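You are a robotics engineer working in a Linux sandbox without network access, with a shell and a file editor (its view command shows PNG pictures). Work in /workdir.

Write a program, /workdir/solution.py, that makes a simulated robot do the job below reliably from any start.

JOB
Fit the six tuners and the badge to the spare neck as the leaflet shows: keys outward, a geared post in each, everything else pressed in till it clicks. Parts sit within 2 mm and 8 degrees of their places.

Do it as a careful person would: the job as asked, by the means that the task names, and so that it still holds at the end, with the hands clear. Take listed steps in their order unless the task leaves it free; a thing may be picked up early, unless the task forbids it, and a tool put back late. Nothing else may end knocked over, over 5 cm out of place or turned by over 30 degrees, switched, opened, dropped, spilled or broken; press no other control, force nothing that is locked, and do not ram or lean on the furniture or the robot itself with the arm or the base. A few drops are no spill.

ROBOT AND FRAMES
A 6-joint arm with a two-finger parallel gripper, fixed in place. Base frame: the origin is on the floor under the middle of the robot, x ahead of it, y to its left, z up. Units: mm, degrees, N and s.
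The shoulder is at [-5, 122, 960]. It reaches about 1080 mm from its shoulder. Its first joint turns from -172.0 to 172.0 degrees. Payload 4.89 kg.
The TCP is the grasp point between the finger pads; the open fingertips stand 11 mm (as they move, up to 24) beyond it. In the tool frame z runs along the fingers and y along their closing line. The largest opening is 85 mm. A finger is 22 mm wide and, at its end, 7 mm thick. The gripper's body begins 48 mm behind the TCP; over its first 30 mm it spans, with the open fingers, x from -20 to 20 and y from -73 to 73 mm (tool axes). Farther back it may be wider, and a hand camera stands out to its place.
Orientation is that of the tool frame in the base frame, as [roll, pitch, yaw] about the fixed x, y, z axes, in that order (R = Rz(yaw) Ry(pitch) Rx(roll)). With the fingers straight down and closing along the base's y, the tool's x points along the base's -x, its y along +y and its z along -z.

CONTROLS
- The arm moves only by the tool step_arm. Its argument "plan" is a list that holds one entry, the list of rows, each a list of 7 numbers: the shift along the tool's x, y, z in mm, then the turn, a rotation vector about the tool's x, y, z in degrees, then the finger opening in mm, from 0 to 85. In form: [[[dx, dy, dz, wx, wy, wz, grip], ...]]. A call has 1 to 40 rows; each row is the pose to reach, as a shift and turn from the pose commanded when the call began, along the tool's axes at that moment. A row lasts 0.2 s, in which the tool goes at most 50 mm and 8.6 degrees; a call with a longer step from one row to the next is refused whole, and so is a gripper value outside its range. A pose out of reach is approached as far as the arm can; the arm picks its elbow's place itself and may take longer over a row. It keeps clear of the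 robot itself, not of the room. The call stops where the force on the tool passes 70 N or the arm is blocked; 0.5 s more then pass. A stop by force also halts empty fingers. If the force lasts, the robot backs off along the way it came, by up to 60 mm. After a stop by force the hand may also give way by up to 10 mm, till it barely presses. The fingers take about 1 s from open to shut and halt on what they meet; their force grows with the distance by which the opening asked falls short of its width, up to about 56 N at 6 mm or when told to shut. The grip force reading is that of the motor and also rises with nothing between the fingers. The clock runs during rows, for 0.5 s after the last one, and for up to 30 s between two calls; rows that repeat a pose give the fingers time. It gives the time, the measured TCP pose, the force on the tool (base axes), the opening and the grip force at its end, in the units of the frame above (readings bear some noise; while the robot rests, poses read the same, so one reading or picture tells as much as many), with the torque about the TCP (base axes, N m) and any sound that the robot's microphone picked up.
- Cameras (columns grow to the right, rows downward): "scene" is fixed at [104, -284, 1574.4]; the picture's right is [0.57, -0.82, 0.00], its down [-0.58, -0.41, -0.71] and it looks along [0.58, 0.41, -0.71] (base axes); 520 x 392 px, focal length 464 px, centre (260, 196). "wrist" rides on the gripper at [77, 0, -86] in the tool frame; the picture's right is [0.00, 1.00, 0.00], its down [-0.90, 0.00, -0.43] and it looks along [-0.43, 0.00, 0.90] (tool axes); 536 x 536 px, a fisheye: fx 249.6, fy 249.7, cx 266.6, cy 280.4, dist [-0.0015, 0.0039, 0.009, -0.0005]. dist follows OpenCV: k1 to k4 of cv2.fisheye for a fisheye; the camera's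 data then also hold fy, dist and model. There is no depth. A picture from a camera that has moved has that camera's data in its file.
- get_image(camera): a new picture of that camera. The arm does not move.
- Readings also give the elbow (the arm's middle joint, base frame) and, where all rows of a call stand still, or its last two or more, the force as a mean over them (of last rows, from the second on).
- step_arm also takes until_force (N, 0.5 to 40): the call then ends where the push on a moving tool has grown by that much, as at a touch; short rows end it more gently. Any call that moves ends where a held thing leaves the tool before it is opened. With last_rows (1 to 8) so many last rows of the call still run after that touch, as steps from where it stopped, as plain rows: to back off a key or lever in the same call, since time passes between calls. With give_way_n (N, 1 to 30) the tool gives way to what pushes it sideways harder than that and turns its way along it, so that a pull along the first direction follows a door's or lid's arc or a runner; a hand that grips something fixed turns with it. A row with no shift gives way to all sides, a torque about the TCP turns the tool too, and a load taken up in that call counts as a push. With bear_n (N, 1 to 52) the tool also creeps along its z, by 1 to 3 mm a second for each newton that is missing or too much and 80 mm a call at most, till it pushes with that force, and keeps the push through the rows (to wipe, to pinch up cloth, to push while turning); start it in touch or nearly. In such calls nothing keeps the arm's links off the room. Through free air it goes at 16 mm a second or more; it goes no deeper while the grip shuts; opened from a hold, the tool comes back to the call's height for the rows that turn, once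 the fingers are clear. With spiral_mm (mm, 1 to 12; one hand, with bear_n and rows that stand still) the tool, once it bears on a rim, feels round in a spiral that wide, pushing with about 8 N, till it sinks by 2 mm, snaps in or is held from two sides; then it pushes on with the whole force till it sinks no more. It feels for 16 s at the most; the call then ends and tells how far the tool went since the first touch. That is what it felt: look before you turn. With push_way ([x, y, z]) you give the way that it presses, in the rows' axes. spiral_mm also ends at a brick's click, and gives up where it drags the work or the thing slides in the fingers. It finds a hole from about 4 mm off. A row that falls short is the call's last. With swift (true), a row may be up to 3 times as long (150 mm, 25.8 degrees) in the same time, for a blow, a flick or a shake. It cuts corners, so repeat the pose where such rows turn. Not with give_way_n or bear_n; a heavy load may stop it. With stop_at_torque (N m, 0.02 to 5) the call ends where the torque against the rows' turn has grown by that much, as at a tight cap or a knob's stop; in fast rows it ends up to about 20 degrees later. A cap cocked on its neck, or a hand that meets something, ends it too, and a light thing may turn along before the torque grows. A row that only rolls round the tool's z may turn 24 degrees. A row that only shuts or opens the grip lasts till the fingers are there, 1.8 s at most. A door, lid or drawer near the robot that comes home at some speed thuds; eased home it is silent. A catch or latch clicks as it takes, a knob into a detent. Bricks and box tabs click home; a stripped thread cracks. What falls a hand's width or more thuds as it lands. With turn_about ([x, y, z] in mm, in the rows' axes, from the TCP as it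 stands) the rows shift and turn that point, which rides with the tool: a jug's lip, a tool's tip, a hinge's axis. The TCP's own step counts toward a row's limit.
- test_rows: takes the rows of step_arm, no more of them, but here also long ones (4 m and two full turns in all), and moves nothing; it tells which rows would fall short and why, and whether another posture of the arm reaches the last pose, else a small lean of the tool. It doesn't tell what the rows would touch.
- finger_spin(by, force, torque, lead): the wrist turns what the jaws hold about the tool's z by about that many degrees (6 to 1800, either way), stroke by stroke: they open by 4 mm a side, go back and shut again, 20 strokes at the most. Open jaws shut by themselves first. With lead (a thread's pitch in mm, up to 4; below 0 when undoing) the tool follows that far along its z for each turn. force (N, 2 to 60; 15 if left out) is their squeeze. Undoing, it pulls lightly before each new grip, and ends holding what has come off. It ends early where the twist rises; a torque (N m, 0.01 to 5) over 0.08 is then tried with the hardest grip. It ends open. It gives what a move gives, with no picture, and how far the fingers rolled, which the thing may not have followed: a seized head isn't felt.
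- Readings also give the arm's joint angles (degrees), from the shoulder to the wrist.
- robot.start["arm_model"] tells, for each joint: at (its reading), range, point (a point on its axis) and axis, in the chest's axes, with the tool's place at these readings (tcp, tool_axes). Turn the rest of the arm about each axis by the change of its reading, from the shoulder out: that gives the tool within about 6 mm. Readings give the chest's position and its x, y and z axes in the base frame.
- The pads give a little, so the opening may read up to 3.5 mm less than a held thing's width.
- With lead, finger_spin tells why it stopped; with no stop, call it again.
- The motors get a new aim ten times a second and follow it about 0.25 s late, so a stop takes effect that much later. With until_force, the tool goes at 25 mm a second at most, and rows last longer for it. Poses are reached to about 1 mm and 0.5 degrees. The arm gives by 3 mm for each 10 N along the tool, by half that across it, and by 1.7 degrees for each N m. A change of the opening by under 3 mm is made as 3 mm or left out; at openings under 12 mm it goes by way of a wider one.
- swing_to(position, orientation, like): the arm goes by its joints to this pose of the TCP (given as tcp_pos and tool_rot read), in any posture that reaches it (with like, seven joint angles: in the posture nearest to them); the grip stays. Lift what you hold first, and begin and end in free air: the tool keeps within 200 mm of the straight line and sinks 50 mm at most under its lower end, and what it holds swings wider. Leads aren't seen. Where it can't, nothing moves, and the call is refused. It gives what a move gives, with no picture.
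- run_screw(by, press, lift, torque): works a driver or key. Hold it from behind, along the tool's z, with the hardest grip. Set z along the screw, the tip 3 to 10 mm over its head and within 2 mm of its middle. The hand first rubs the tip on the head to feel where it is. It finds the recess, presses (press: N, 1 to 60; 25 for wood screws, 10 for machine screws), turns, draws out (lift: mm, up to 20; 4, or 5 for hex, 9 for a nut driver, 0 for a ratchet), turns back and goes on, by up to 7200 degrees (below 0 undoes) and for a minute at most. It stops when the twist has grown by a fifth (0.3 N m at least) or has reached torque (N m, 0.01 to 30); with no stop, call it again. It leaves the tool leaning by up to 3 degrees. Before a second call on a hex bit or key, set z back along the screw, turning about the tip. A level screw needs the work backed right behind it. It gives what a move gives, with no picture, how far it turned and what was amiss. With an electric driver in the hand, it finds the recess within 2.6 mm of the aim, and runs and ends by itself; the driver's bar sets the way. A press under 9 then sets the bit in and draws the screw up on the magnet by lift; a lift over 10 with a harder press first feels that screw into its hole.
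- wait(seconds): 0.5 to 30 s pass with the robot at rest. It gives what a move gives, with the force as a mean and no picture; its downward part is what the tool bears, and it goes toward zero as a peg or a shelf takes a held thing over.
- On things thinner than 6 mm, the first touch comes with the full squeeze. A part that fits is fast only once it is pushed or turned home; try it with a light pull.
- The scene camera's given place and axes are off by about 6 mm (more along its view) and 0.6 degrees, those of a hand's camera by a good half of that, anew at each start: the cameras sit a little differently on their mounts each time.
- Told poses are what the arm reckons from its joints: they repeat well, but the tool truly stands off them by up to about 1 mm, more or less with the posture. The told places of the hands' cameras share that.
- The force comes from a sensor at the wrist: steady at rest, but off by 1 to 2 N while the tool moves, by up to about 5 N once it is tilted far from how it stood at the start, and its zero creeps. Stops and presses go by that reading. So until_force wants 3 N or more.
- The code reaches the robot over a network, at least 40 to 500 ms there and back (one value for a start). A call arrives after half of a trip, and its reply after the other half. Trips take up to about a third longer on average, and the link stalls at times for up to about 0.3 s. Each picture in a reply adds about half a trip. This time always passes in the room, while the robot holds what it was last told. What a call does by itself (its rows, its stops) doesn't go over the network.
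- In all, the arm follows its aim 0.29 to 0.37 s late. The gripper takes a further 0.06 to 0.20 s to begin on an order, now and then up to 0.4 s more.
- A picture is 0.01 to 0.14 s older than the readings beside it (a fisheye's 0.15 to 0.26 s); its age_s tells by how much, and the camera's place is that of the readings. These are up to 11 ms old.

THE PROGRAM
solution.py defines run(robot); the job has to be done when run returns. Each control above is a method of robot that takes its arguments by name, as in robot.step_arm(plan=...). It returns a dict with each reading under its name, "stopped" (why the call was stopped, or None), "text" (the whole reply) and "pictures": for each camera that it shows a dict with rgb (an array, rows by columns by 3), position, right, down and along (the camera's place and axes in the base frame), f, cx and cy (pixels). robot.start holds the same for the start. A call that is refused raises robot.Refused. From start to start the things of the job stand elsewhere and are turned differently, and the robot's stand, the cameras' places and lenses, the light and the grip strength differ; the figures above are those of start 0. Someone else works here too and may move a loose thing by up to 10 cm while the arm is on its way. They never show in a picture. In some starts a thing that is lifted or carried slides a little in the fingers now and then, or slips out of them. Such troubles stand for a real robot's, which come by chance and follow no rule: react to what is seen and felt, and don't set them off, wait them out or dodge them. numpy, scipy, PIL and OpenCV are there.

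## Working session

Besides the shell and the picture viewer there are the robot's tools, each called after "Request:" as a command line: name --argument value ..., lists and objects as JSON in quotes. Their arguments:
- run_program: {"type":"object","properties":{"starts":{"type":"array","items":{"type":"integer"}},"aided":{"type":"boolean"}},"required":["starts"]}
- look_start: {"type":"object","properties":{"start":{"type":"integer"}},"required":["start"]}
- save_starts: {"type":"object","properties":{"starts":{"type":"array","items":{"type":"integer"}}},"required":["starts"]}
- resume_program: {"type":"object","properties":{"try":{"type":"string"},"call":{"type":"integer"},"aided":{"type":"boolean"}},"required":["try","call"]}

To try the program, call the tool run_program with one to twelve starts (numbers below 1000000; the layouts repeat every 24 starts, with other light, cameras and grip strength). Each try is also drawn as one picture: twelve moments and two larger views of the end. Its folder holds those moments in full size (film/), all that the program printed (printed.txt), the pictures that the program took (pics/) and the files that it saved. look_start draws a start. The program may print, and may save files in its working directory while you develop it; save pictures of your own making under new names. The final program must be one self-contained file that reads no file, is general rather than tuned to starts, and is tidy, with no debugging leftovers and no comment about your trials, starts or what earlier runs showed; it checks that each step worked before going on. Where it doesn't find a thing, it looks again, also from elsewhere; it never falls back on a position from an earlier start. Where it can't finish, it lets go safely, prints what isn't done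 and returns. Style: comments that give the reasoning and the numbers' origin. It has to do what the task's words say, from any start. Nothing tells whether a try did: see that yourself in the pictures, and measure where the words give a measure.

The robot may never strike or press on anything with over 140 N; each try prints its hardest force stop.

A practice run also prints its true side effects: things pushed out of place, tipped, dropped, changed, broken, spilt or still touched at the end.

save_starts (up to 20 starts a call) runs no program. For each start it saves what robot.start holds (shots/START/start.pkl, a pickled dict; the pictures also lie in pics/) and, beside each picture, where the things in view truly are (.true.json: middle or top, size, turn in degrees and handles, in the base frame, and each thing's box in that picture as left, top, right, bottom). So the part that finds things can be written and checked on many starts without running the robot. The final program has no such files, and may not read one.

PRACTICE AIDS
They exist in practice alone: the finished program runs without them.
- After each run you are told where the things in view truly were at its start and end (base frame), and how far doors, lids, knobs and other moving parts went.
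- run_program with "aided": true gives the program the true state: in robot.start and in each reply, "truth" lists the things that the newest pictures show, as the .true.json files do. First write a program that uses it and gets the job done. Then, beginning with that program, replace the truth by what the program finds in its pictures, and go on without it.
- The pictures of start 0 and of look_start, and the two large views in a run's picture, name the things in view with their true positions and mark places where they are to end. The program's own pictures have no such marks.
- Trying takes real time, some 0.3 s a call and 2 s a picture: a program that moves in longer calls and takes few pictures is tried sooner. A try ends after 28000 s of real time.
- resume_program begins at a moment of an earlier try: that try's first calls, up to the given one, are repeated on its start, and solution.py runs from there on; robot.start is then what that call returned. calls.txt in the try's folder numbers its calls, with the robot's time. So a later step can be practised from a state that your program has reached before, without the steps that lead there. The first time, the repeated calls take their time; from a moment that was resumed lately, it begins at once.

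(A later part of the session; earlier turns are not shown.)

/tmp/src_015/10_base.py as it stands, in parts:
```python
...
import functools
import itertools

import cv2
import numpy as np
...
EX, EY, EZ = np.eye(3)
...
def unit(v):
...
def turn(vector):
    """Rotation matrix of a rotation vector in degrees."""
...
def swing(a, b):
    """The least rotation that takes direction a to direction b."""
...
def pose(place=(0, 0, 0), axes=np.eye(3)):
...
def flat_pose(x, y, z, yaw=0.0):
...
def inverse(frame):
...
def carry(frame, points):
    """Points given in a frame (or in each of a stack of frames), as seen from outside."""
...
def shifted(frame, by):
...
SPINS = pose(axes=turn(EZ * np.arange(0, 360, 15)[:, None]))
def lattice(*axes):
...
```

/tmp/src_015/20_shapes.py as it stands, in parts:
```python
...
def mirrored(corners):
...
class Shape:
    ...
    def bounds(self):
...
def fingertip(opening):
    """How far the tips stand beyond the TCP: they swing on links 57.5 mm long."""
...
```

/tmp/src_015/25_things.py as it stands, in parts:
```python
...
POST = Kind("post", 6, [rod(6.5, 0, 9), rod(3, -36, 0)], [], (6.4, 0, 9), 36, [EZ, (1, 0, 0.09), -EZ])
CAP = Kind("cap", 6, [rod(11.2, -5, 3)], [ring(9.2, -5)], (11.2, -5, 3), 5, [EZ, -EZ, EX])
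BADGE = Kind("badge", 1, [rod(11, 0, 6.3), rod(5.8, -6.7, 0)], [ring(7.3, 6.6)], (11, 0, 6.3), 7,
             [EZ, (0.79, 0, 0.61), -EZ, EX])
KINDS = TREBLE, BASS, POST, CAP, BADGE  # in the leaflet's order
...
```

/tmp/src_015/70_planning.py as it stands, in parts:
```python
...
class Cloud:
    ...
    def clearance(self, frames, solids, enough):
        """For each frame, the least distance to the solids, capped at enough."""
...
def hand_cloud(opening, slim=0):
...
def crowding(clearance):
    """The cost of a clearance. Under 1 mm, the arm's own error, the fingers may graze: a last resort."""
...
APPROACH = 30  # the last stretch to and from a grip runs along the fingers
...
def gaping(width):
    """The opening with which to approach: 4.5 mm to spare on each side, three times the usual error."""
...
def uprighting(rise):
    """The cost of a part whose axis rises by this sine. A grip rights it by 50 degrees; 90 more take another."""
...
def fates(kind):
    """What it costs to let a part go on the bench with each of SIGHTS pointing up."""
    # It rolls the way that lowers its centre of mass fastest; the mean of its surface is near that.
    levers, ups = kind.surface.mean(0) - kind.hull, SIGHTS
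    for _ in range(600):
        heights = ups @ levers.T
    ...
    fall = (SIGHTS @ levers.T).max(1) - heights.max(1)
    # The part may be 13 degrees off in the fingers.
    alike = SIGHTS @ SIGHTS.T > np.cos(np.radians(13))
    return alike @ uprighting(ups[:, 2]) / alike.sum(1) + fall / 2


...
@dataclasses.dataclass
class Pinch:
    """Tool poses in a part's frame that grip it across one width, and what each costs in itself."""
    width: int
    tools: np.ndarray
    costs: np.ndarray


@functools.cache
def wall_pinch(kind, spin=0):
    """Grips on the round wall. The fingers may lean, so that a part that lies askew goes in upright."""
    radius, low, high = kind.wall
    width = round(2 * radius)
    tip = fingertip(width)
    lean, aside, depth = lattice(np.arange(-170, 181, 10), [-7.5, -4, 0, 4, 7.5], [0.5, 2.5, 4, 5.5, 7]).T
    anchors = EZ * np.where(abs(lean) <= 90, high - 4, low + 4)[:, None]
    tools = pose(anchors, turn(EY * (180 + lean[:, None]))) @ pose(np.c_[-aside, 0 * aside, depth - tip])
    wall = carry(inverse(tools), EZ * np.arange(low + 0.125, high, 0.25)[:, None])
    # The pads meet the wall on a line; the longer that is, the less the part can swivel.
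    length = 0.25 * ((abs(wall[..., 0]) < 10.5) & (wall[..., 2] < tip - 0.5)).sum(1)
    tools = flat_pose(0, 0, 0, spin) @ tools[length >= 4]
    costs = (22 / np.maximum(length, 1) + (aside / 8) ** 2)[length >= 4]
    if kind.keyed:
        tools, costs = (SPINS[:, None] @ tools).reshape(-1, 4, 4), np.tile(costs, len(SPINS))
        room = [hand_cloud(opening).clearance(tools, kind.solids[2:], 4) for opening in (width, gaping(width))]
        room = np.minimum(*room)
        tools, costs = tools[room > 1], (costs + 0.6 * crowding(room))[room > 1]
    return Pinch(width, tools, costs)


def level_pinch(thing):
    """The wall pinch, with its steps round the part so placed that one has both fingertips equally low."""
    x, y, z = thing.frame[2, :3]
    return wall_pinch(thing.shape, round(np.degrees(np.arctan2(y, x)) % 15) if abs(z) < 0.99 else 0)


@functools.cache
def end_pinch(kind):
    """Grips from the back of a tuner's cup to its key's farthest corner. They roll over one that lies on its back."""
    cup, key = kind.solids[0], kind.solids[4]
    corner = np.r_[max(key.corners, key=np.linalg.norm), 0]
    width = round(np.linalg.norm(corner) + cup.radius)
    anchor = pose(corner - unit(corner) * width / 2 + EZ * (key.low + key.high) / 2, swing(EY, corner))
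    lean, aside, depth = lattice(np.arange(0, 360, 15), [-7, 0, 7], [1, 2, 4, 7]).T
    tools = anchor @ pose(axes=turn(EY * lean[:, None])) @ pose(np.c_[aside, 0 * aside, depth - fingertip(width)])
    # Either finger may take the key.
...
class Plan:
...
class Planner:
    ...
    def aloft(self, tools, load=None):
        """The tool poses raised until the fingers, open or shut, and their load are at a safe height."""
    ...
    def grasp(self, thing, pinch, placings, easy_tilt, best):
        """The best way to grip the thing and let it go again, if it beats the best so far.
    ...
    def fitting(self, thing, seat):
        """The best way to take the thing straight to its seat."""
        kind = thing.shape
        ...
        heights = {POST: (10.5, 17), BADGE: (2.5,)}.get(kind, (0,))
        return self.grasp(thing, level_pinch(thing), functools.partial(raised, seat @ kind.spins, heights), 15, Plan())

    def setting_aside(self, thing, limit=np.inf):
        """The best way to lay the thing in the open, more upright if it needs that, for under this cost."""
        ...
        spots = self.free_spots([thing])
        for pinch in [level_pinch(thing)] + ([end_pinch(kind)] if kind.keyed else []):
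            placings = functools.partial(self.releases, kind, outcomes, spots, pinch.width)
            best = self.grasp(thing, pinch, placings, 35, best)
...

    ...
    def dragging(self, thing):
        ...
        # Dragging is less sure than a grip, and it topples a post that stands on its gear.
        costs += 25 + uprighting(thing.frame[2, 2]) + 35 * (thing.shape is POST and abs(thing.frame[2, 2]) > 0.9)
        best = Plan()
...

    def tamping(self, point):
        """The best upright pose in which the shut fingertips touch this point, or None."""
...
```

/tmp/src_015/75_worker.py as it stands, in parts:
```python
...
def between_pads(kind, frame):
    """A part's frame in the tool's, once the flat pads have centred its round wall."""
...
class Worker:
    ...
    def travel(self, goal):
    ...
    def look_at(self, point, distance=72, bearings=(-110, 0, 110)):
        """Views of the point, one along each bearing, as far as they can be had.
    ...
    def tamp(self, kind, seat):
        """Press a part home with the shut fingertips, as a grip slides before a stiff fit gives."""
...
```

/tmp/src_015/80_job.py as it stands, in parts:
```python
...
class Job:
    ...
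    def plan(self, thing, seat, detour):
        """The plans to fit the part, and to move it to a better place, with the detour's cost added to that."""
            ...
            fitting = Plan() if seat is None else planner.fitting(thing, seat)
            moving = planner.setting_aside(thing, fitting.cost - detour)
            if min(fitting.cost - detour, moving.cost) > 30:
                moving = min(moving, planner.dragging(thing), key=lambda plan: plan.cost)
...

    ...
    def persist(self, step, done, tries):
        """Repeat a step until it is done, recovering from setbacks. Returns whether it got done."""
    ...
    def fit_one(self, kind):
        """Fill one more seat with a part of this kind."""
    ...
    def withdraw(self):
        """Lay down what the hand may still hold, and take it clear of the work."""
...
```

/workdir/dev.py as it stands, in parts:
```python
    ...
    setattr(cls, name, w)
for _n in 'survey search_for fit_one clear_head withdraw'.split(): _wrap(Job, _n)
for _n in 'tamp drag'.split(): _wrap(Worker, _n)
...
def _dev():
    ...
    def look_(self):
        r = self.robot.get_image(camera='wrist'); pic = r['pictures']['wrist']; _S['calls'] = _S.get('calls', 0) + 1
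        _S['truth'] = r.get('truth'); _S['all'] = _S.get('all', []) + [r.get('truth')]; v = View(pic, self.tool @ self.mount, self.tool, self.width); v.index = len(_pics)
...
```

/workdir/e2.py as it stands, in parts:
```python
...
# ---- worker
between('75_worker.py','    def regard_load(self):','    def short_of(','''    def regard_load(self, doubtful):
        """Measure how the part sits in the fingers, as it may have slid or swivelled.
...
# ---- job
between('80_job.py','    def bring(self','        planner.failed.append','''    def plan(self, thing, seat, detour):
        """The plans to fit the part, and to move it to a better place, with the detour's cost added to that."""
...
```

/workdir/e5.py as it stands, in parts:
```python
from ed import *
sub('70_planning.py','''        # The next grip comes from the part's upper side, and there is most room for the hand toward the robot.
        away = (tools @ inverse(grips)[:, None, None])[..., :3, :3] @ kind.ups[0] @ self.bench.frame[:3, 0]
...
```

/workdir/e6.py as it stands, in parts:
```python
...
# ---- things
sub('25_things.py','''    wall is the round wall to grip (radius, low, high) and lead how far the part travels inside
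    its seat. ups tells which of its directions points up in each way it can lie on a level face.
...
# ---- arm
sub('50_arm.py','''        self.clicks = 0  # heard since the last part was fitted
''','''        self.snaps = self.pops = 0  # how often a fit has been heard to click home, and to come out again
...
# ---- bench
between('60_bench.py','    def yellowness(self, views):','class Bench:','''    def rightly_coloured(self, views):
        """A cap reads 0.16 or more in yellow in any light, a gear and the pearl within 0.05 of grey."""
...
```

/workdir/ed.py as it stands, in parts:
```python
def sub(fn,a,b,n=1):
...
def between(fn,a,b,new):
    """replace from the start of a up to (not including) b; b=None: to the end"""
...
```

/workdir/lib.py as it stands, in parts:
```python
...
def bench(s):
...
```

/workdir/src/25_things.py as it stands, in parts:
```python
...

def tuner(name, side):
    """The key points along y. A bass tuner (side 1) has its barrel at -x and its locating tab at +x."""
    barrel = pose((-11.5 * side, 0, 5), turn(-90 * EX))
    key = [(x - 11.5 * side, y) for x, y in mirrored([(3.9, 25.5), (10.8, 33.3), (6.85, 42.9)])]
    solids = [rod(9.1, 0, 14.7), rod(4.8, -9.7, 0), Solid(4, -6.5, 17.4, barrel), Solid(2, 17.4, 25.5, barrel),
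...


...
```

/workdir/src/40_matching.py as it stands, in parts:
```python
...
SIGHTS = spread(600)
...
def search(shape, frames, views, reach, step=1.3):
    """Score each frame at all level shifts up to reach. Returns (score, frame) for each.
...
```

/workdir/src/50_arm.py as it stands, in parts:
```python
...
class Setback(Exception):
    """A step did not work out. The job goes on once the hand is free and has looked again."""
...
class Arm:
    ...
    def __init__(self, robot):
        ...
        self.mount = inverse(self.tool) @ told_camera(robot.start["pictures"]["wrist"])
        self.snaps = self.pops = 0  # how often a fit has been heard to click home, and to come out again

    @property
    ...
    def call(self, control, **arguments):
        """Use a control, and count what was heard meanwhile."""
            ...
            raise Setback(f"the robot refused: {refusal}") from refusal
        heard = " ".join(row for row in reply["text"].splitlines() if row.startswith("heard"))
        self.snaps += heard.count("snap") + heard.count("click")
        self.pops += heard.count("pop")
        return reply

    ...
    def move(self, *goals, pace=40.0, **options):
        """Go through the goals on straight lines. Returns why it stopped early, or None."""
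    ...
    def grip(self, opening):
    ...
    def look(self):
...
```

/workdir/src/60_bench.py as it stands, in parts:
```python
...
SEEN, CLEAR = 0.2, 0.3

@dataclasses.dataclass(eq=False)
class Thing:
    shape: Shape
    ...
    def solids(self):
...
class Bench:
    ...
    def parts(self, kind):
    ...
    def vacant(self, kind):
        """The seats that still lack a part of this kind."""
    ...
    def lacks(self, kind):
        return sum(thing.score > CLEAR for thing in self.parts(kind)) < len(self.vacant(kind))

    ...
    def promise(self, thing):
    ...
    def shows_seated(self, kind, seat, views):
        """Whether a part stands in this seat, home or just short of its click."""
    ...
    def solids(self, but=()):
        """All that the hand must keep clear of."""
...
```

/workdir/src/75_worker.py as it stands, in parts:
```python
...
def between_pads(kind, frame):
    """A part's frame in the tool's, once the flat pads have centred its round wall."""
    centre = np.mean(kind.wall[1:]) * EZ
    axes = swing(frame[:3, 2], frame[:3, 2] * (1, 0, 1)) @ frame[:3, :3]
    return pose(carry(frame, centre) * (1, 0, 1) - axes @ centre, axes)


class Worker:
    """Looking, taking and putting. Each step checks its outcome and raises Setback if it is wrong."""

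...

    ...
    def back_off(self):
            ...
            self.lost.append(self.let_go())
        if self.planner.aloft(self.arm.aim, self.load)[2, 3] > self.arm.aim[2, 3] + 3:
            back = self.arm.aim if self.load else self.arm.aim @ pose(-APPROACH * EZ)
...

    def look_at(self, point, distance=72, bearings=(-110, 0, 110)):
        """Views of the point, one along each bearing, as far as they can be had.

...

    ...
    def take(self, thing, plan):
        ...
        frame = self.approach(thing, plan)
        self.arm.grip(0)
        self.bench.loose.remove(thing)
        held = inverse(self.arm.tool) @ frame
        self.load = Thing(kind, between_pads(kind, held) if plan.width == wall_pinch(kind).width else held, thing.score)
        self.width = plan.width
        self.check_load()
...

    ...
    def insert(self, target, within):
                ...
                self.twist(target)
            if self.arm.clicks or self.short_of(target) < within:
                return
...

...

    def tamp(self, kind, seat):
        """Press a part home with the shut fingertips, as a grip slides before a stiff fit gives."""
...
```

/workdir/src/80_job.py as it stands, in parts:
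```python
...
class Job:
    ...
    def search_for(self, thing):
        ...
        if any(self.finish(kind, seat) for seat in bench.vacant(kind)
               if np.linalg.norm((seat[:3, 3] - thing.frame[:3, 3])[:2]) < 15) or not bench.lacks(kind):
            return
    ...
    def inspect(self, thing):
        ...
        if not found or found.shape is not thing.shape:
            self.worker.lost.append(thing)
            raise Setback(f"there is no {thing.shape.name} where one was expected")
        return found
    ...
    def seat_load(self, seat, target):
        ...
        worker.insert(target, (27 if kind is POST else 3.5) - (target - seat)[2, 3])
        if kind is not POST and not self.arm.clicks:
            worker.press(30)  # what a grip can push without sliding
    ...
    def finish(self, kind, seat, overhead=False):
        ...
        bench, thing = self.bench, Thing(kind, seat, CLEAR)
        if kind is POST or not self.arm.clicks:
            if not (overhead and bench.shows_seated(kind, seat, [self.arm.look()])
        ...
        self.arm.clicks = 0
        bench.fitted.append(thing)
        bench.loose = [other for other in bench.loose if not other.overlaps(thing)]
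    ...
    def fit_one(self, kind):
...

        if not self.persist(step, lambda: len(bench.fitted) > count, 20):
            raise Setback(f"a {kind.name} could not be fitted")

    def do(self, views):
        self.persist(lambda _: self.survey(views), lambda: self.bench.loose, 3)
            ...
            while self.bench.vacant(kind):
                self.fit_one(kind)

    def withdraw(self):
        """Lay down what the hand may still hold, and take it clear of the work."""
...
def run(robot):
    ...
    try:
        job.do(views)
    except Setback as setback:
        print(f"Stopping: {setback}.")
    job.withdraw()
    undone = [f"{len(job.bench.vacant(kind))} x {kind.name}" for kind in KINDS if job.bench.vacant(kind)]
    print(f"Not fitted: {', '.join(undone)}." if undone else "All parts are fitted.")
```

```bash
cd /workdir; cat > e7.py <<'E'
from ed import *
sub('50_arm.py','''        self.snaps = self.pops = 0  # how often a fit has been heard to click home, and to come out again
''','''        self.clicks = 0       # how many fits have been heard to click home, less those that have popped out again
        self.clicked = False  # whether the part that is being fitted is among them
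''')
between('50_arm.py','        heard = " ".join(','        return reply','''        for sound in re.findall("snap|click|pop", "".join(re.findall("heard: .*", reply["text"]))):
            self.clicked = sound != "pop"
            self.clicks += 1 if self.clicked else -1
''')
sub('10_base.py','import itertools\n','import itertools\nimport re\n')
sub('60_bench.py','sum(thing.score > CLEAR for thing in self.parts(kind))','sum(self.promise(thing) > CLEAR for thing in self.parts(kind))')
# ---- planning
sub('70_planning.py','''    # The part may be 13 degrees off in the fingers.
    alike = SIGHTS @ SIGHTS.T > np.cos(np.radians(13))
    return alike @ uprighting(ups[:, 2]) / alike.sum(1) + fall / 2
''','''    # One that leans backward is so barely balanced that it counts as lying on its back.
    costs = uprighting(np.where(ups[:, 2] < -0.2, -1, ups[:, 2]))
    # The part may be 13 degrees off in the fingers.
    alike = SIGHTS @ SIGHTS.T > np.cos(np.radians(13))
    return alike @ costs / alike.sum(1) + fall / 2
''')
between('70_planning.py','''    costs: np.ndarray


@functools.cache
def wall_pinch''','@dataclasses.dataclass\nclass Plan','''    costs: np.ndarray

    def clear_of(self, solids):
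        """Without the grips in which the fingers would meet these other pieces of the part."""
        room = np.minimum(*(hand_cloud(opening).clearance(self.tools, solids, 4)
                            for opening in (self.width, gaping(self.width))))
        return Pinch(self.width, self.tools[room > 1], (self.costs + 0.6 * (crowding(room) - crowding(4)))[room > 1])


@functools.cache
def round_pinch(kind, wall, spin):
    """Grips on a round wall. The fingers may lean, so that a part that lies askew goes in upright."""
    width = round(2 * wall.radius)
    tip = fingertip(width)
    # Each end is approached from its own half of the directions.
    end, lean, aside, depth = lattice([0, 1], np.arange(-90, 91, 10), [-7.5, -4, 0, 4, 7.5], [1, 2.5, 4, 5.5, 7]).T
    anchors = EZ * np.where(end, wall.high - 4, wall.low + 4)[:, None]
    tools = pose(anchors, turn(EY * (180 * end + lean)[:, None])) @ pose(np.c_[-aside, 0 * aside, depth - tip])
    axis = carry(inverse(tools), EZ * np.arange(wall.low + 0.125, wall.high, 0.25)[:, None])
    # The pads meet the wall on a line; the longer that is, the less the part can swivel.
    length = np.minimum(0.25 * ((abs(axis[..., 0]) < 10.5) & (axis[..., 2] < tip - 0.5)).sum(1), 15)
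    tools = flat_pose(0, 0, 0, spin) @ tools[length >= 4]
    costs = (22 / np.maximum(length, 1) + (aside / 8) ** 2)[length >= 4]
    if kind.keyed:
        tools, costs = (SPINS[:, None] @ tools).reshape(-1, 4, 4), np.tile(costs, len(SPINS))
    others = kind.solids[2:] if wall is kind.wall else [solid for solid in kind.solids if solid is not wall]
    return Pinch(width, tools, costs).clear_of(others)


def level_pinch(thing, wall):
    """The round pinch, with its steps round the part so placed that one has both fingertips equally low."""
    x, y, z = thing.frame[2, :3]
    return round_pinch(thing.shape, wall, round(np.degrees(np.arctan2(y, x)) % 15) if abs(z) < 0.99 else 0)


@functools.cache
def key_pinches(kind):
    """Grips across a tuner's key, and from the key's farthest corner to the back of its cup."""
    key = kind.solids[4]
    level = EZ * (key.low + key.high) / 2
    corners = np.c_[key.corners, np.zeros(len(key.corners))]
    far = max(corners, key=np.linalg.norm)
    lean, aside, depth = lattice(np.arange(0, 360, 15), [-7, 0, 7], [1, 2, 4, 7]).T
    pinches = []
    for a, b in (corners[[corners[:, 0].argmin(), corners[:, 0].argmax()]], (far, -kind.wall.radius * unit(far))):
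        width = round(np.linalg.norm(b - a))
        tools = (pose((a + b) / 2 + level, swing(EY, b - a) @ turn(EY * lean[:, None]))
                 @ pose(np.c_[aside, 0 * aside, depth - fingertip(width)]))
        # Either finger may take either side.
        pinch = Pinch(width, np.concatenate([tools, tools @ SPINS[12]]), np.tile(12 / depth + abs(aside) / 5, 2))
        pinches.append(pinch.clear_of([solid for solid in kind.solids[1:] if solid is not key]))
    return pinches


''')
sub('70_planning.py','''        return self.grasp(thing, level_pinch(thing), functools.partial(raised, seat @ kind.spins, heights), 15, Plan())''',
'''        placings = functools.partial(raised, seat @ kind.spins, heights)
        return self.grasp(thing, level_pinch(thing, kind.wall), placings, 15, Plan())''')
sub('70_planning.py','self.grasp(thing, level_pinch(thing), functools','self.grasp(thing, level_pinch(thing, kind.wall), functools')
sub('70_planning.py','''        for pinch in [level_pinch(thing)] + ([end_pinch(kind)] if kind.keyed else []):
''','''        for pinch in [level_pinch(thing, wall) for wall in kind.solids[:2]] + (key_pinches(kind) if kind.keyed else []):
''')
sub('70_planning.py','costs += 25 + uprighting','costs += 45 + uprighting')
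# ---- worker
between('75_worker.py','    centre = np.mean(','class Worker','''    axes = swing(frame[:3, 2], frame[:3, 2] * (1, 0, 1)) @ frame[:3, :3]
    return pose(carry(frame, kind.pivot) * (1, 0, 1) - axes @ kind.pivot, axes)


''')
sub('75_worker.py','''        self.load = Thing(kind, between_pads(kind, held) if plan.width == wall_pinch(kind).width else held, thing.score)
''','''        by_wall = plan.width == round(2 * kind.wall.radius)
        self.load = Thing(kind, between_pads(kind, held) if by_wall else held, thing.score)
''')
sub('75_worker.py','if self.arm.clicks or','if self.arm.clicked or')
between('75_worker.py','        if self.planner.aloft(self.arm.aim, self.load)[2, 3] > self.arm.aim[2, 3] + 3:','    def look_at','''        # After a hard push the arm has up to 27 mm of spring to undo, so the first move may fall short.
        for _ in range(2):
            if self.planner.aloft(self.arm.aim, self.load)[2, 3] > self.arm.aim[2, 3] + 3:
                back = self.arm.aim if self.load else self.arm.aim @ pose(-APPROACH * EZ)
                self.arm.move(back, self.planner.aloft(back, self.load), pace=10)

''')
between('75_worker.py','    def tamp(self','        self.arm.grip(0)\n        self.travel(self.planner.aloft(shifted(touch','''    def tamp(self, thing):
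        """Press a part home with the shut fingertips, as a grip slides before a stiff fit gives."""
        touch = self.planner.tamping(carry(thing.frame, EZ * thing.shape.bounds[1, 2]))
        if touch is None:
            raise Setback(f"there is no room to press the {thing.shape.name} home")
''')
# ---- job
sub('80_job.py',''' < 15) or not bench.lacks(kind):''',''' < 15):''')
sub('80_job.py','''            self.worker.lost.append(thing)
            raise Setback(f"there is no {thing''','''            # One that never was clear is not worth a search.
            if thing.score > CLEAR + 0.05:
                self.worker.lost.append(thing)
            raise Setback(f"there is no {thing''')
sub('80_job.py','if kind is not POST and not self.arm.clicks:','if kind is not POST and not self.arm.clicked:')
between('80_job.py','        if kind is POST or not self.arm.clicks:','        bench.fitted.append(thing)','''        if kind is POST or not self.arm.clicked:
            if not (overhead and bench.shows_seated(kind, seat, [self.arm.look()])
                    or bench.shows_seated(kind, seat, self.worker.look_at(thing.top))):
                return False
        if kind is not POST:
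            # One that clicks while it is cocked pops out as the hand leaves, and takes another push.
            for _ in range(3):
                if not self.arm.clicked:
                    self.worker.tamp(thing)
            if not self.arm.clicked:
                bench.loose.append(thing)
                raise Setback(f"the {kind.name} does not click, and has to be set in anew")
        self.arm.clicked = False
''')
sub('80_job.py','len(bench.fitted) > count, 20)','len(bench.fitted) > count, 30)')
sub('80_job.py','''    def do(self, views):''','''    def go_over(self):
        """If a pop has not been made good, press the parts again until it is. A push on a cap reaches its tuner."""
        due = sum(thing.shape is not POST for thing in self.bench.fitted)
        tops = itertools.cycle(thing for thing in self.bench.fitted if thing.shape in (CAP, BADGE))
        if not self.persist(lambda _: self.worker.tamp(next(tops)), lambda: self.arm.clicks >= due, 14):
            raise Setback("a part has come loose and does not click again")

    def do(self, views):''')
sub('80_job.py','''                self.fit_one(kind)
''','''                self.fit_one(kind)
        self.go_over()
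''')
between('80_job.py','''    try:
        job.do(views)''',None,'''    try:
        job.do(views)
        print("All parts are fitted.")
    except Setback as setback:
        undone = [f"{len(job.bench.vacant(kind))} x {kind.name}" for kind in KINDS if job.bench.vacant(kind)]
        print(f"Stopping: {setback}. Not fitted: {', '.join(undone) or 'that part'}.")
    finally:
        job.withdraw()
''')
sub('dev.py',"r = self.robot.get_image(camera='wrist')","r = self.call(self.robot.get_image, camera='wrist')")
sub('dev.py',"'survey search_for fit_one clear_head withdraw'","'survey search_for fit_one clear_head go_over withdraw'")
E
python e7.py;  export OMP_NUM_THREADS=1 OPENBLAS_NUM_THREADS=1; (timeout 550 python t_b.py 013_start1 > /tmp/b1.txt 2>&1 &  timeout 550 python t_b.py 013_start4 all > /tmp/b4.txt 2>&1; wait); cat /tmp/b1.txt /tmp/b4.txt | cut -c1-260
```

```text
<post [-178.5  386.1    6.2] tilt 85 key 50 s0.46> fit(26 w13 t35/50) 2s
<post [-51.9 -73.6   5.6] tilt 86 key -142 s0.54> drag(93 w0 t48/48)->[ -91. -112.] 86 aside(38 w13 t4/2) rel88 h0->[-120.  479.] 85 fit(20 w13 t55/30) 5s
<post [-107.7  -23.7    5.7] tilt 84 key -69 s0.54> aside(39 w6 t6/2) rel92 h0->[-135.  460.] 85 fit(22 w13 t45/40) 2s
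<treble [-133.   -94.    11.7] tilt 170 key -177 s0.61> aside(37 w10 t63/30) rel90 h-0->[-158.  406.] 48 fit(9 w18 t38/10) 22s
<bass [-106.1  472.2   12.3] tilt 46 key 49 s0.56> fit(10 w18 t36/10) 9s
<bass [164.3 228.1  10.3] tilt 108 key 81 s0.52> aside(30 w10 t17/38) rel62 h0->[-146.  401.] 45 fit(11 w18 t26/20) 21s
<bass [-58.8 213.1  12.2] tilt 47 key -150 s0.62> drag(71 w0 t0/0)->[-78. 208.] 47 fit(12 w18 t28/20) 6s
<post [  90.2 -120.6   22.3] tilt 0 key 90 s0.44> fit(6 w13 t0/0) 5s
<post [-126.8    3.9    6. ] tilt 90 key 161 s0.46> fit(23 w13 t50/40) 1s
<post [-131.6  418.6   12.3] tilt 105 key 92 s0.49> fit(28 w13 t55/50) 2s
<post [129.9 230.3   5.2] tilt 85 key -164 s0.54> drag(84 w0 t36/36)->[ 82. 258.] 85 aside(31 w13 t25/60)->[-196. -162.] 0 fit(8 w13 t0/0) 7s
<post [71.9 13.   5.4] tilt 85 key -25 s0.47> aside(80 w13 t5/2 slim) rel82 h-0->[-132.  463.] 85 fit(22 w13 t45/40) 7s
<post [ 71.  187.8   4.9] tilt 85 key 80 s0.56> aside(39 w6 t5/2) rel88 h0->[-151.  430.] 85 fit(22 w13 t45/40) 2s
<treble [ 77.2 260.8  11.9] tilt 47 key -103 s0.53> fit(9 w18 t37/10) 10s
<treble [-144.4  172.3   22.1] tilt 2 key -4 s0.53> fit(7 w18 t2/0) 10s
<treble [ 92.1 -37.5  12.2] tilt 47 key 153 s0.63> fit(18 w18 t12/40) 9s
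<bass [  36.4 -115.9    9.5] tilt 109 key -99 s0.46> aside(49 w10 t1/42) rel68 h5->[-175.  458.] 46 fit(12 w18 t24/30) 22s
<treble [-110.5  435.6   11.7] tilt 109 key 82 s0.36> aside(29 w56 t34/38) rel37 h0->[-156.  444.] 45 fit(11 w18 t26/20) 19s
<bass [-73.6  59.5  11.7] tilt 45 key 87 s0.53> fit(9 w18 t36/10) 11s
<cap [ -76.4 -119.7    3.3] tilt 0 key 90 s0.71> fit(12 w22 t0/0) 1s
<cap [ 73.7 159.6   4.2] tilt 180 key 90 s0.63> aside(77 w22 t0/2) rel178 h-0->[-145.  439.] 180 aside(61 w22 t40/42) rel98 h3->[-216.   -8.] 90 fit(17 w22 t60/30) 5s
<cap [-114.8 -221.    22.8] tilt 0 key 90 s0.42> fit(9 w22 t0/0) 6s
<cap [-112.7 -105.5   11.1] tilt 90 key -24 s0.39> aside(21 w22 t20/10) rel60 h0->[-149.  434.] 0 fit(11 w22 t0/0) 3s
<cap [-101.4  -46.     3.3] tilt 0 key 90 s0.60> fit(12 w22 t0/0) 1s
<cap [121.8  55.5   3.9] tilt 180 key 90 s0.59> aside(77 w22 t0/6) rel174 h0->[-144.  441.] 180 aside(61 w22 t40/42) rel98 h3->[-216.   -8.] 90 fit(17 w22 t60/30) 4s
```

```bash
cd /workdir; cat > e8.py <<'E'
from ed import *
between('70_planning.py','@dataclasses.dataclass\nclass Pinch:','@dataclasses.dataclass\nclass Plan','''class Pinch:
    """Tool poses in a part's frame that grip it across one width, and what each costs in itself.

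    The fingers close along the y of any of the frames, on a piece of the part, and spare the others. They may
    lean, so that a part that lies askew goes in upright. They meet it on two lines, skew mm to either side.
    """

    def __init__(self, width, frames, piece, others, skew=0):
        self.width = round(width)
        tip = fingertip(self.width)
        # Each end of the piece is approached from its own half of the directions.
        end, lean, aside, depth = lattice([0, 1], np.arange(-90, 91, 10), [-7.5, -4, 0, 4, 7.5], [1, 2.5, 4, 5.5, 7]).T
        anchors = EZ * np.where(end, piece.high - 4, piece.low + 4)[:, None]
        tools = pose(anchors, turn(EY * (180 * end + lean)[:, None])) @ pose(np.c_[-aside, 0 * aside, depth - tip])
        lines = carry(inverse(tools), lattice([-skew, skew], [0], np.arange(piece.low + 0.125, piece.high, 0.25)))
        padded = (abs(lines[..., 0]) < 10.5) & (lines[..., 2] < tip - 0.5)
        # The more of the lines the pads cover, the less the part can swivel.
        length = np.minimum(0.25 * padded.reshape(len(tools), 2, -1).sum(2).min(1), 15)
        firm = length >= 4
        tools = (frames[:, None] @ tools[firm]).reshape(-1, 4, 4)
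        costs = np.tile(22 / length[firm] + (aside[firm] / 8) ** 2, len(frames))
        room = np.minimum(*(hand_cloud(opening).clearance(tools, others, 4) for opening in (self.width, gaping(self.width))))
        self.tools, self.costs = tools[room > 1], (costs + 0.6 * (crowding(room) - crowding(4)))[room > 1]


@functools.cache
def round_pinch(kind, piece, spin):
    others = kind.solids[2:] if piece is kind.wall else [solid for solid in kind.solids if solid is not piece]
    return Pinch(2 * piece.radius, flat_pose(0, 0, 0, spin) @ SPINS[:None if kind.keyed else 1], piece, others)


def level_pinch(thing, piece):
    """A pinch on a round piece, with its steps round the part so placed that one has both fingertips equally low."""
    x, y, z = thing.frame[2, :3]
    return round_pinch(thing.shape, piece, 3 * round(np.degrees(np.arctan2(y, x)) / 3) % 15 if abs(z) < 0.99 else 0)


@functools.cache
def key_pinches(kind):
    """Pinches across a tuner's key, and from its flat end to the back of the cup. The cup's back is at x = 0."""
    key, (_, (half, widest), (_, end)) = kind.solids[4], KEY
    x, back = key.corners[:, 0].mean(), -kind.wall.radius
    others = [solid for solid in kind.solids[1:] if solid is not key]
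    return [Pinch(2 * half, flat_pose(x, widest, 0, 90) @ SPINS[::12], key, others),
            Pinch(end - back, flat_pose(3 * np.sign(x), (end + back) / 2, 0) @ SPINS[::12], key, others, skew=3)]


''')
sub('25_things.py','''def tuner(name, side):''','''KEY = [(3.9, 25.5), (10.8, 33.3), (6.85, 42.9)]  # half width, y


def tuner(name, side):''')
sub('25_things.py','mirrored([(3.9, 25.5), (10.8, 33.3), (6.85, 42.9)])','mirrored(KEY)')
sub('80_job.py','''            moving = planner.setting_aside(thing, fitting.cost - detour)
''','''            # No move costs less than 6.
            moving = planner.setting_aside(thing, fitting.cost - detour) if fitting.cost - detour > 6 else Plan()
''')
E
python e8.py;  export OMP_NUM_THREADS=1 OPENBLAS_NUM_THREADS=1; (timeout 550 python t_b.py 013_start1 > /tmp/b1.txt 2>&1 &  timeout 550 python t_b.py 013_start4 all > /tmp/b4.txt 2>&1; wait); cat /tmp/b1.txt /tmp/b4.txt | cut -c1-260
```

```text
<post [-178.5  386.1    6.2] tilt 85 key 50 s0.46> fit(26 w13 t35/50) 1s
<post [-51.9 -73.6   5.6] tilt 86 key -142 s0.54> drag(93 w0 t48/48)->[ -91. -112.] 86 aside(38 w13 t4/2) rel88 h0->[-120.  479.] 85 fit(20 w13 t55/30) 4s
<post [-107.7  -23.7    5.7] tilt 84 key -69 s0.54> aside(39 w6 t6/6) rel96 h0->[-135.  462.] 85 fit(22 w13 t45/40) 2s
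<treble [-133.   -94.    11.7] tilt 170 key -177 s0.61> aside(37 w10 t63/30) rel90 h-0->[-158.  406.] 48 fit(9 w18 t38/10) 10s
<bass [-106.1  472.2   12.3] tilt 46 key 49 s0.56> fit(10 w18 t36/10) 3s
<bass [164.3 228.1  10.3] tilt 108 key 81 s0.52> aside(30 w10 t17/38) rel62 h0->[-146.  401.] 45 fit(11 w18 t26/20) 11s
<bass [-58.8 213.1  12.2] tilt 47 key -150 s0.62> drag(71 w0 t0/0)->[-78. 208.] 47 fit(12 w18 t28/20) 7s
<post [  90.2 -120.6   22.3] tilt 0 key 90 s0.44> fit(6 w13 t0/0) 3s
<post [-126.8    3.9    6. ] tilt 90 key 161 s0.46> fit(23 w13 t50/40) 1s
<post [-131.6  418.6   12.3] tilt 105 key 92 s0.49> fit(28 w13 t55/50) 1s
<post [129.9 230.3   5.2] tilt 85 key -164 s0.54> drag(84 w0 t36/36)->[ 82. 258.] 85 aside(31 w13 t25/60)->[-196. -162.] 0 fit(8 w13 t0/0) 4s
<post [71.9 13.   5.4] tilt 85 key -25 s0.47> aside(81 w13 t5/2 slim) rel82 h0->[-118.  440.] 85 fit(26 w13 t35/50) 5s
<post [ 71.  187.8   4.9] tilt 85 key 80 s0.56> aside(39 w6 t5/2) rel88 h0->[-151.  430.] 86 fit(22 w13 t46/40) 1s
<treble [ 77.2 260.8  11.9] tilt 47 key -103 s0.53> fit(9 w18 t37/10) 3s
<treble [-144.4  172.3   22.1] tilt 2 key -4 s0.53> fit(7 w18 t2/0) 3s
<treble [ 92.1 -37.5  12.2] tilt 47 key 153 s0.63> fit(18 w18 t12/40) 5s
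<bass [  36.4 -115.9    9.5] tilt 109 key -99 s0.46> aside(49 w10 t1/42) rel68 h5->[-175.  458.] 46 fit(12 w18 t24/30) 12s
<treble [-110.5  435.6   11.7] tilt 109 key 82 s0.36> aside(31 w10 t24/30) rel60 h0->[-163.  468.] 45 fit(11 w18 t26/20) 7s
<bass [-73.6  59.5  11.7] tilt 45 key 87 s0.53> fit(9 w18 t36/10) 3s
<cap [ -76.4 -119.7    3.3] tilt 0 key 90 s0.71> fit(12 w22 t0/0) 1s
<cap [ 73.7 159.6   4.2] tilt 180 key 90 s0.63> aside(77 w22 t0/2) rel178 h-0->[-145.  439.] 180 aside(61 w22 t40/42) rel98 h3->[-216.   -8.] 90 fit(18 w22 t60/30) 5s
<cap [-114.8 -221.    22.8] tilt 0 key 90 s0.42> fit(9 w22 t0/0) 5s
<cap [-112.7 -105.5   11.1] tilt 90 key -24 s0.39> aside(22 w22 t30/2) rel58 h0->[-147.  436.] 0 fit(11 w22 t0/0) 3s
<cap [-101.4  -46.     3.3] tilt 0 key 90 s0.60> fit(12 w22 t0/0) 1s
<cap [121.8  55.5   3.9] tilt 180 key 90 s0.59> aside(77 w22 t0/6) rel174 h0->[-144.  441.] 180 aside(61 w22 t40/42) rel98 h3->[-216.   -8.] 90 fit(17 w22 t60/30) 5s
```

```bash
cd /workdir && wc -l src/*.py dev.py dev_slip.py && cat src/00_header.py src/10_base.py src/20_shapes.py
```

```text
     7 src/00_header.py
    95 src/10_base.py
   189 src/20_shapes.py
   108 src/25_things.py
    98 src/30_view.py
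   144 src/40_matching.py
   155 src/50_arm.py
    62 src/55_neck.py
   281 src/60_bench.py
   418 src/70_planning.py
   209 src/75_worker.py
   260 src/80_job.py
    85 dev.py
    21 dev_slip.py
  2132 total
"""Fit six tuners, their posts and caps, and a badge to a guitar neck, in the leaflet's order.

The hand's camera is calibrated on the holes in the neck's head, and then surveys the bench.
Things are found by matching the edges of simple models to its pictures. Each part is looked
at closely, gripped so that it comes upright over its seat, and pressed in until it clicks.
Whatever slips or has been moved is searched for and taken up again, however it lies.
"""
import copy
import dataclasses
import functools
import itertools
import re

import cv2
import numpy as np
from scipy import ndimage
from scipy.linalg import block_diag, eigvalsh
from scipy.optimize import least_squares
from scipy.spatial import ConvexHull
from scipy.spatial.transform import Rotation

EX, EY, EZ = np.eye(3)


# ---------------------------------------------------------------- geometry
# Poses are 4 x 4 matrices; most helpers also take stacks of them.

def unit(v):
    v = np.asarray(v, float)
    return v / np.maximum(np.linalg.norm(v, axis=-1, keepdims=True), 1e-12)


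def turn(vector):
    """Rotation matrix of a rotation vector in degrees."""
    return Rotation.from_rotvec(vector, degrees=True).as_matrix()


def turn_of(matrix):
    return Rotation.from_matrix(matrix).as_rotvec(degrees=True)


def angle(a, b):
    return np.degrees(np.arccos(np.clip((unit(a) * unit(b)).sum(-1), -1, 1)))


def swing(a, b):
    """The least rotation that takes direction a to direction b."""
    axis = np.cross(a, b)
    if np.linalg.norm(axis) < 1e-9:
        axis = np.cross(a, EX if abs(a[0]) < 0.5 else EY)
    return turn(unit(axis) * angle(a, b))


def pose(place=(0, 0, 0), axes=np.eye(3)):
    place, axes = np.asarray(place, float), np.asarray(axes, float)
    out = np.zeros(np.broadcast_shapes(place.shape[:-1], axes.shape[:-2]) + (4, 4))
    out[..., :3, :3], out[..., :3, 3], out[..., 3, 3] = axes, place, 1
    return out


def flat_pose(x, y, z, yaw=0.0):
    return pose((x, y, z), turn(EZ * yaw))


def yaw_of(frame):
    return np.degrees(np.arctan2(frame[1, 0], frame[0, 0]))


def inverse(frame):
    axes = np.swapaxes(frame[..., :3, :3], -1, -2)
    return pose(-(axes @ frame[..., :3, 3:])[..., 0], axes)


def carry(frame, points):
    """Points given in a frame (or in each of a stack of frames), as seen from outside."""
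    points = np.asarray(points, float)
    if frame.ndim == 2:
        return points @ frame[:3, :3].T + frame[:3, 3]
    return points @ np.swapaxes(frame[..., :3, :3], -1, -2) + frame[..., None, :3, 3]


def shifted(frame, by):
    out = frame.copy()
    out[..., :3, 3] += by
    return out


def nudged(frame, step):
    """The frame shifted by step[:3] (mm) and turned about its origin by step[3:] (degrees)."""
    return pose(frame[:3, 3] + step[:3], turn(step[3:]) @ frame[:3, :3])


def tool_pose(place, yaw=0.0, tilt=0.0):
    """Fingers down, the camera behind them as seen along yaw, the tips swung ahead by tilt."""
    return pose(place, turn(EZ * yaw) @ turn(-EY * tilt) @ np.diag([-1.0, 1.0, -1.0]))


SPINS = pose(axes=turn(EZ * np.arange(0, 360, 15)[:, None]))


def lattice(*axes):
    return np.stack(np.meshgrid(*axes, indexing="ij"), -1).reshape(-1, len(axes)).astype(float)


# ---------------------------------------------------------------- shapes

class Solid:
    """A disc (section: radius) or convex polygon (section: corners), drawn out along a frame's z."""

    def __init__(self, section, low, high, frame=np.eye(4)):
        self.low, self.high, self.frame, self.back = low, high, frame, inverse(frame)
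        self.round = np.isscalar(section)
        if self.round:
            self.radius = section
        else:
            corners = np.array(section, float)
            hull = ConvexHull(corners)
            self.corners, self.planes = corners[hull.vertices], hull.equations

    def placed(self, frame):
        moved = copy.copy(self)
        moved.frame = frame @ self.frame
        moved.back = inverse(moved.frame)
        return moved

    def distance(self, points):
        """Signed distance, never too large."""
        p = carry(self.back, points)
        side = (np.hypot(p[..., 0], p[..., 1]) - self.radius if self.round
                else (p[..., :2] @ self.planes[:, :2].T + self.planes[:, 2]).max(-1))
        end = np.maximum(self.low - p[..., 2], p[..., 2] - self.high)
        return np.where((side > 0) & (end > 0), np.hypot(side, end), np.maximum(side, end))

    def hides(self, points, eye, skin=0.2):
        """Whether the lines from the points to the eye pass through it, deeper than the skin."""
        p = carry(self.back, points)
        ray = carry(self.back, eye) - p + 1e-7
        a, b = (self.low + skin - p[:, 2]) / ray[:, 2], (self.high - skin - p[:, 2]) / ray[:, 2]
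        enter, leave = np.maximum(np.minimum(a, b), 0), np.minimum(np.maximum(a, b), 1)
        if self.round:
            square = (ray[:, :2] ** 2).sum(1)
            middle = -(p[:, :2] * ray[:, :2]).sum(1) / square
            half = middle ** 2 - ((p[:, :2] ** 2).sum(1) - (self.radius - skin) ** 2) / square
            half = np.sqrt(np.maximum(half, 0))
            return np.maximum(enter, middle - half) < np.minimum(leave, middle + half)
        rate = ray[:, :2] @ self.planes[:, :2].T
        cross = -(p[:, :2] @ self.planes[:, :2].T + self.planes[:, 2] + skin) / rate
        return (np.maximum(enter, np.where(rate < 0, cross, 0).max(1))
                < np.minimum(leave, np.where(rate > 0, cross, 1).min(1)))

    def rim(self, spacing):
        """Points round the section, with their tangents."""
        if self.round:
            around = np.linspace(0, 2 * np.pi, max(int(6.3 * self.radius / spacing), 8), endpoint=False)
            spokes = np.c_[np.cos(around), np.sin(around), 0 * around]
            return self.radius * spokes, np.cross(EZ, spokes)
        corners = np.c_[self.corners, np.zeros(len(self.corners))]
        sides = [line(a, b, spacing) for a, b in zip(corners, np.roll(corners, -1, 0))]
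        return [np.vstack(column) for column in zip(*sides)]

    def edges(self, eye, spacing):
        """Points on its edges and, if it is round, on its outline from the eye, with tangents."""
        points, tangents = self.rim(spacing)
        pieces = [(points + EZ * z, tangents) for z in {self.low, self.high}]
        if self.high > self.low:
            if self.round:
                x, y, _ = carry(self.back, eye)
                off = np.arccos(min(self.radius / max(np.hypot(x, y), 1e-9), 1))
                sides = np.arctan2(y, x) + np.array([off, -off])
                feet = self.radius * np.c_[np.cos(sides), np.sin(sides)]
            else:
                feet = self.corners
            pieces += [line((*foot, self.low), (*foot, self.high), spacing) for foot in feet]
        points, tangents = (np.vstack(column) for column in zip(*pieces))
        return carry(self.frame, points), tangents @ self.frame[:3, :3].T

    def surface(self, spacing):
        """Points all over it, the corners among them."""
        rim = self.rim(spacing)[0]
        if not self.round:
            rim = np.vstack([rim, np.c_[self.corners, np.zeros(len(self.corners))]])
        levels = np.linspace(self.low, self.high, int(np.ceil((self.high - self.low) / spacing)) + 1)
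        spans = [np.arange(a + spacing * 0.7, b, spacing) for a, b in zip(rim.min(0)[:2], rim.max(0)[:2])]
        ends = carry(self.frame, lattice(*spans, [self.low, self.high]))
        return np.vstack([carry(self.frame, rim + EZ * z) for z in levels] + [ends[self.distance(ends) < 0.01]])


def line(start, end, spacing):
    start, end = np.array(start, float), np.array(end, float)
    count = max(round(np.linalg.norm(end - start) / spacing), 1)
    share = (np.arange(count)[:, None] + 0.5) / count
    return start + share * (end - start), np.tile(unit(end - start), (count, 1))


class Stroke:
    """A straight edge on its own."""

    def __init__(self, start, end):
        self.ends = start, end

    def edges(self, eye, spacing):
        return line(*self.ends, spacing)


def rod(radius, low, high, x=0.0, y=0.0):
    return Solid(radius, low, high, pose((x, y, 0)))


def ring(radius, z, x=0.0, y=0.0):
    return rod(radius, z, z, x, y)


def box(xs, ys, zs):
    return Solid(lattice(xs, ys), *zs)


def side_profile(corners, low, high):
    """A polygon in (y, z), drawn out along x."""
    return Solid(corners, low, high, pose(axes=np.array([EY, EZ, EX]).T))


def leaning_profile(corners, low, high):
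    """A polygon in (z, x), drawn out along y."""
    return Solid(corners, low, high, pose(axes=np.array([EZ, EX, EY]).T))


def mirrored(corners):
    return [(side * x, y) for x, y in corners for side in (1, -1)]


class Shape:
    """Solids, and marks such as the rims of holes. Unseen solids only take up room."""

    def __init__(self, solids, marks=(), spacing=1.6, unseen=()):
        self.drawn, self.solids = [*solids, *marks], [*solids, *unseen]
        self.spacing = spacing

    def distance(self, points):
        return np.min([solid.distance(points) for solid in self.solids], 0)

    def hides(self, points, eye):
        return np.any([solid.hides(points, eye) for solid in self.solids], 0)

    def outline(self, eye):
        """Points on the edges that an eye at this place sees, with their tangents."""
        points, tangents = (np.vstack(column) for column in
                            zip(*(solid.edges(eye, self.spacing) for solid in self.drawn)))
        shown = ~self.hides(points, eye) & (abs((tangents * unit(eye - points)).sum(1)) < 0.95)
        return points[shown], tangents[shown]

    def surface(self):
        points = np.vstack([solid.surface(1.5 * self.spacing) for solid in self.solids])
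        return points[self.distance(points) > -0.01]

    def hull(self):
        return self.surface[ConvexHull(self.surface).vertices]

    def bounds(self):
        return np.array([self.surface.min(0), self.surface.max(0)])

    @property
    def middle(self):
        return self.bounds.mean(0)


def fingertip(opening):
    """How far the tips stand beyond the TCP: they swing on links 57.5 mm long."""
    return np.sqrt(57.5 ** 2 - (opening / 2 - 5.7) ** 2) - 33


@functools.cache
def hand(opening):
    """The gripper and camera in the tool frame: the given sizes, and outlines taken from pictures."""
    gap, tip = opening / 2, fingertip(opening)
    fingers, links = [], []
    for side in (1, -1):
        def profile(corners, half):
            return side_profile([(side * y, z) for y, z in corners], -half, half)

        fingers += [profile(lattice([gap, gap + 7], [tip - 38, tip]), 11),
                    profile([(gap + 7, tip - 3), (gap + 13, tip - 8), (gap + 15, tip - 38), (gap + 7, tip - 38)], 7.5)]
        links += [profile([(gap, tip - 38), (gap + 15, tip - 30), (gap + 32, tip - 45), (gap + 30, tip - 58),
                           (gap, tip - 50)], 14),
                  profile([(gap + 2, tip - 41), (gap + 16, tip - 44), (min(gap + 36, 73), tip - 58), (73, -66),
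                           (70, -85), (4, -85), (4, -60)], 20)]
    body = [box((-20, 20), (-38, 38), (-80, -48)), rod(43, -200, -75), box((-56, -28), (-28, 28), (-150, -78)),
            box((30, 104), (-22, 22), (-135, -90)), box((62, 104), (-22, 22), (-90, -77))]
    return Shape(fingers, spacing=2.0), Shape(links, spacing=5.0), Shape(body, spacing=8.0)
```

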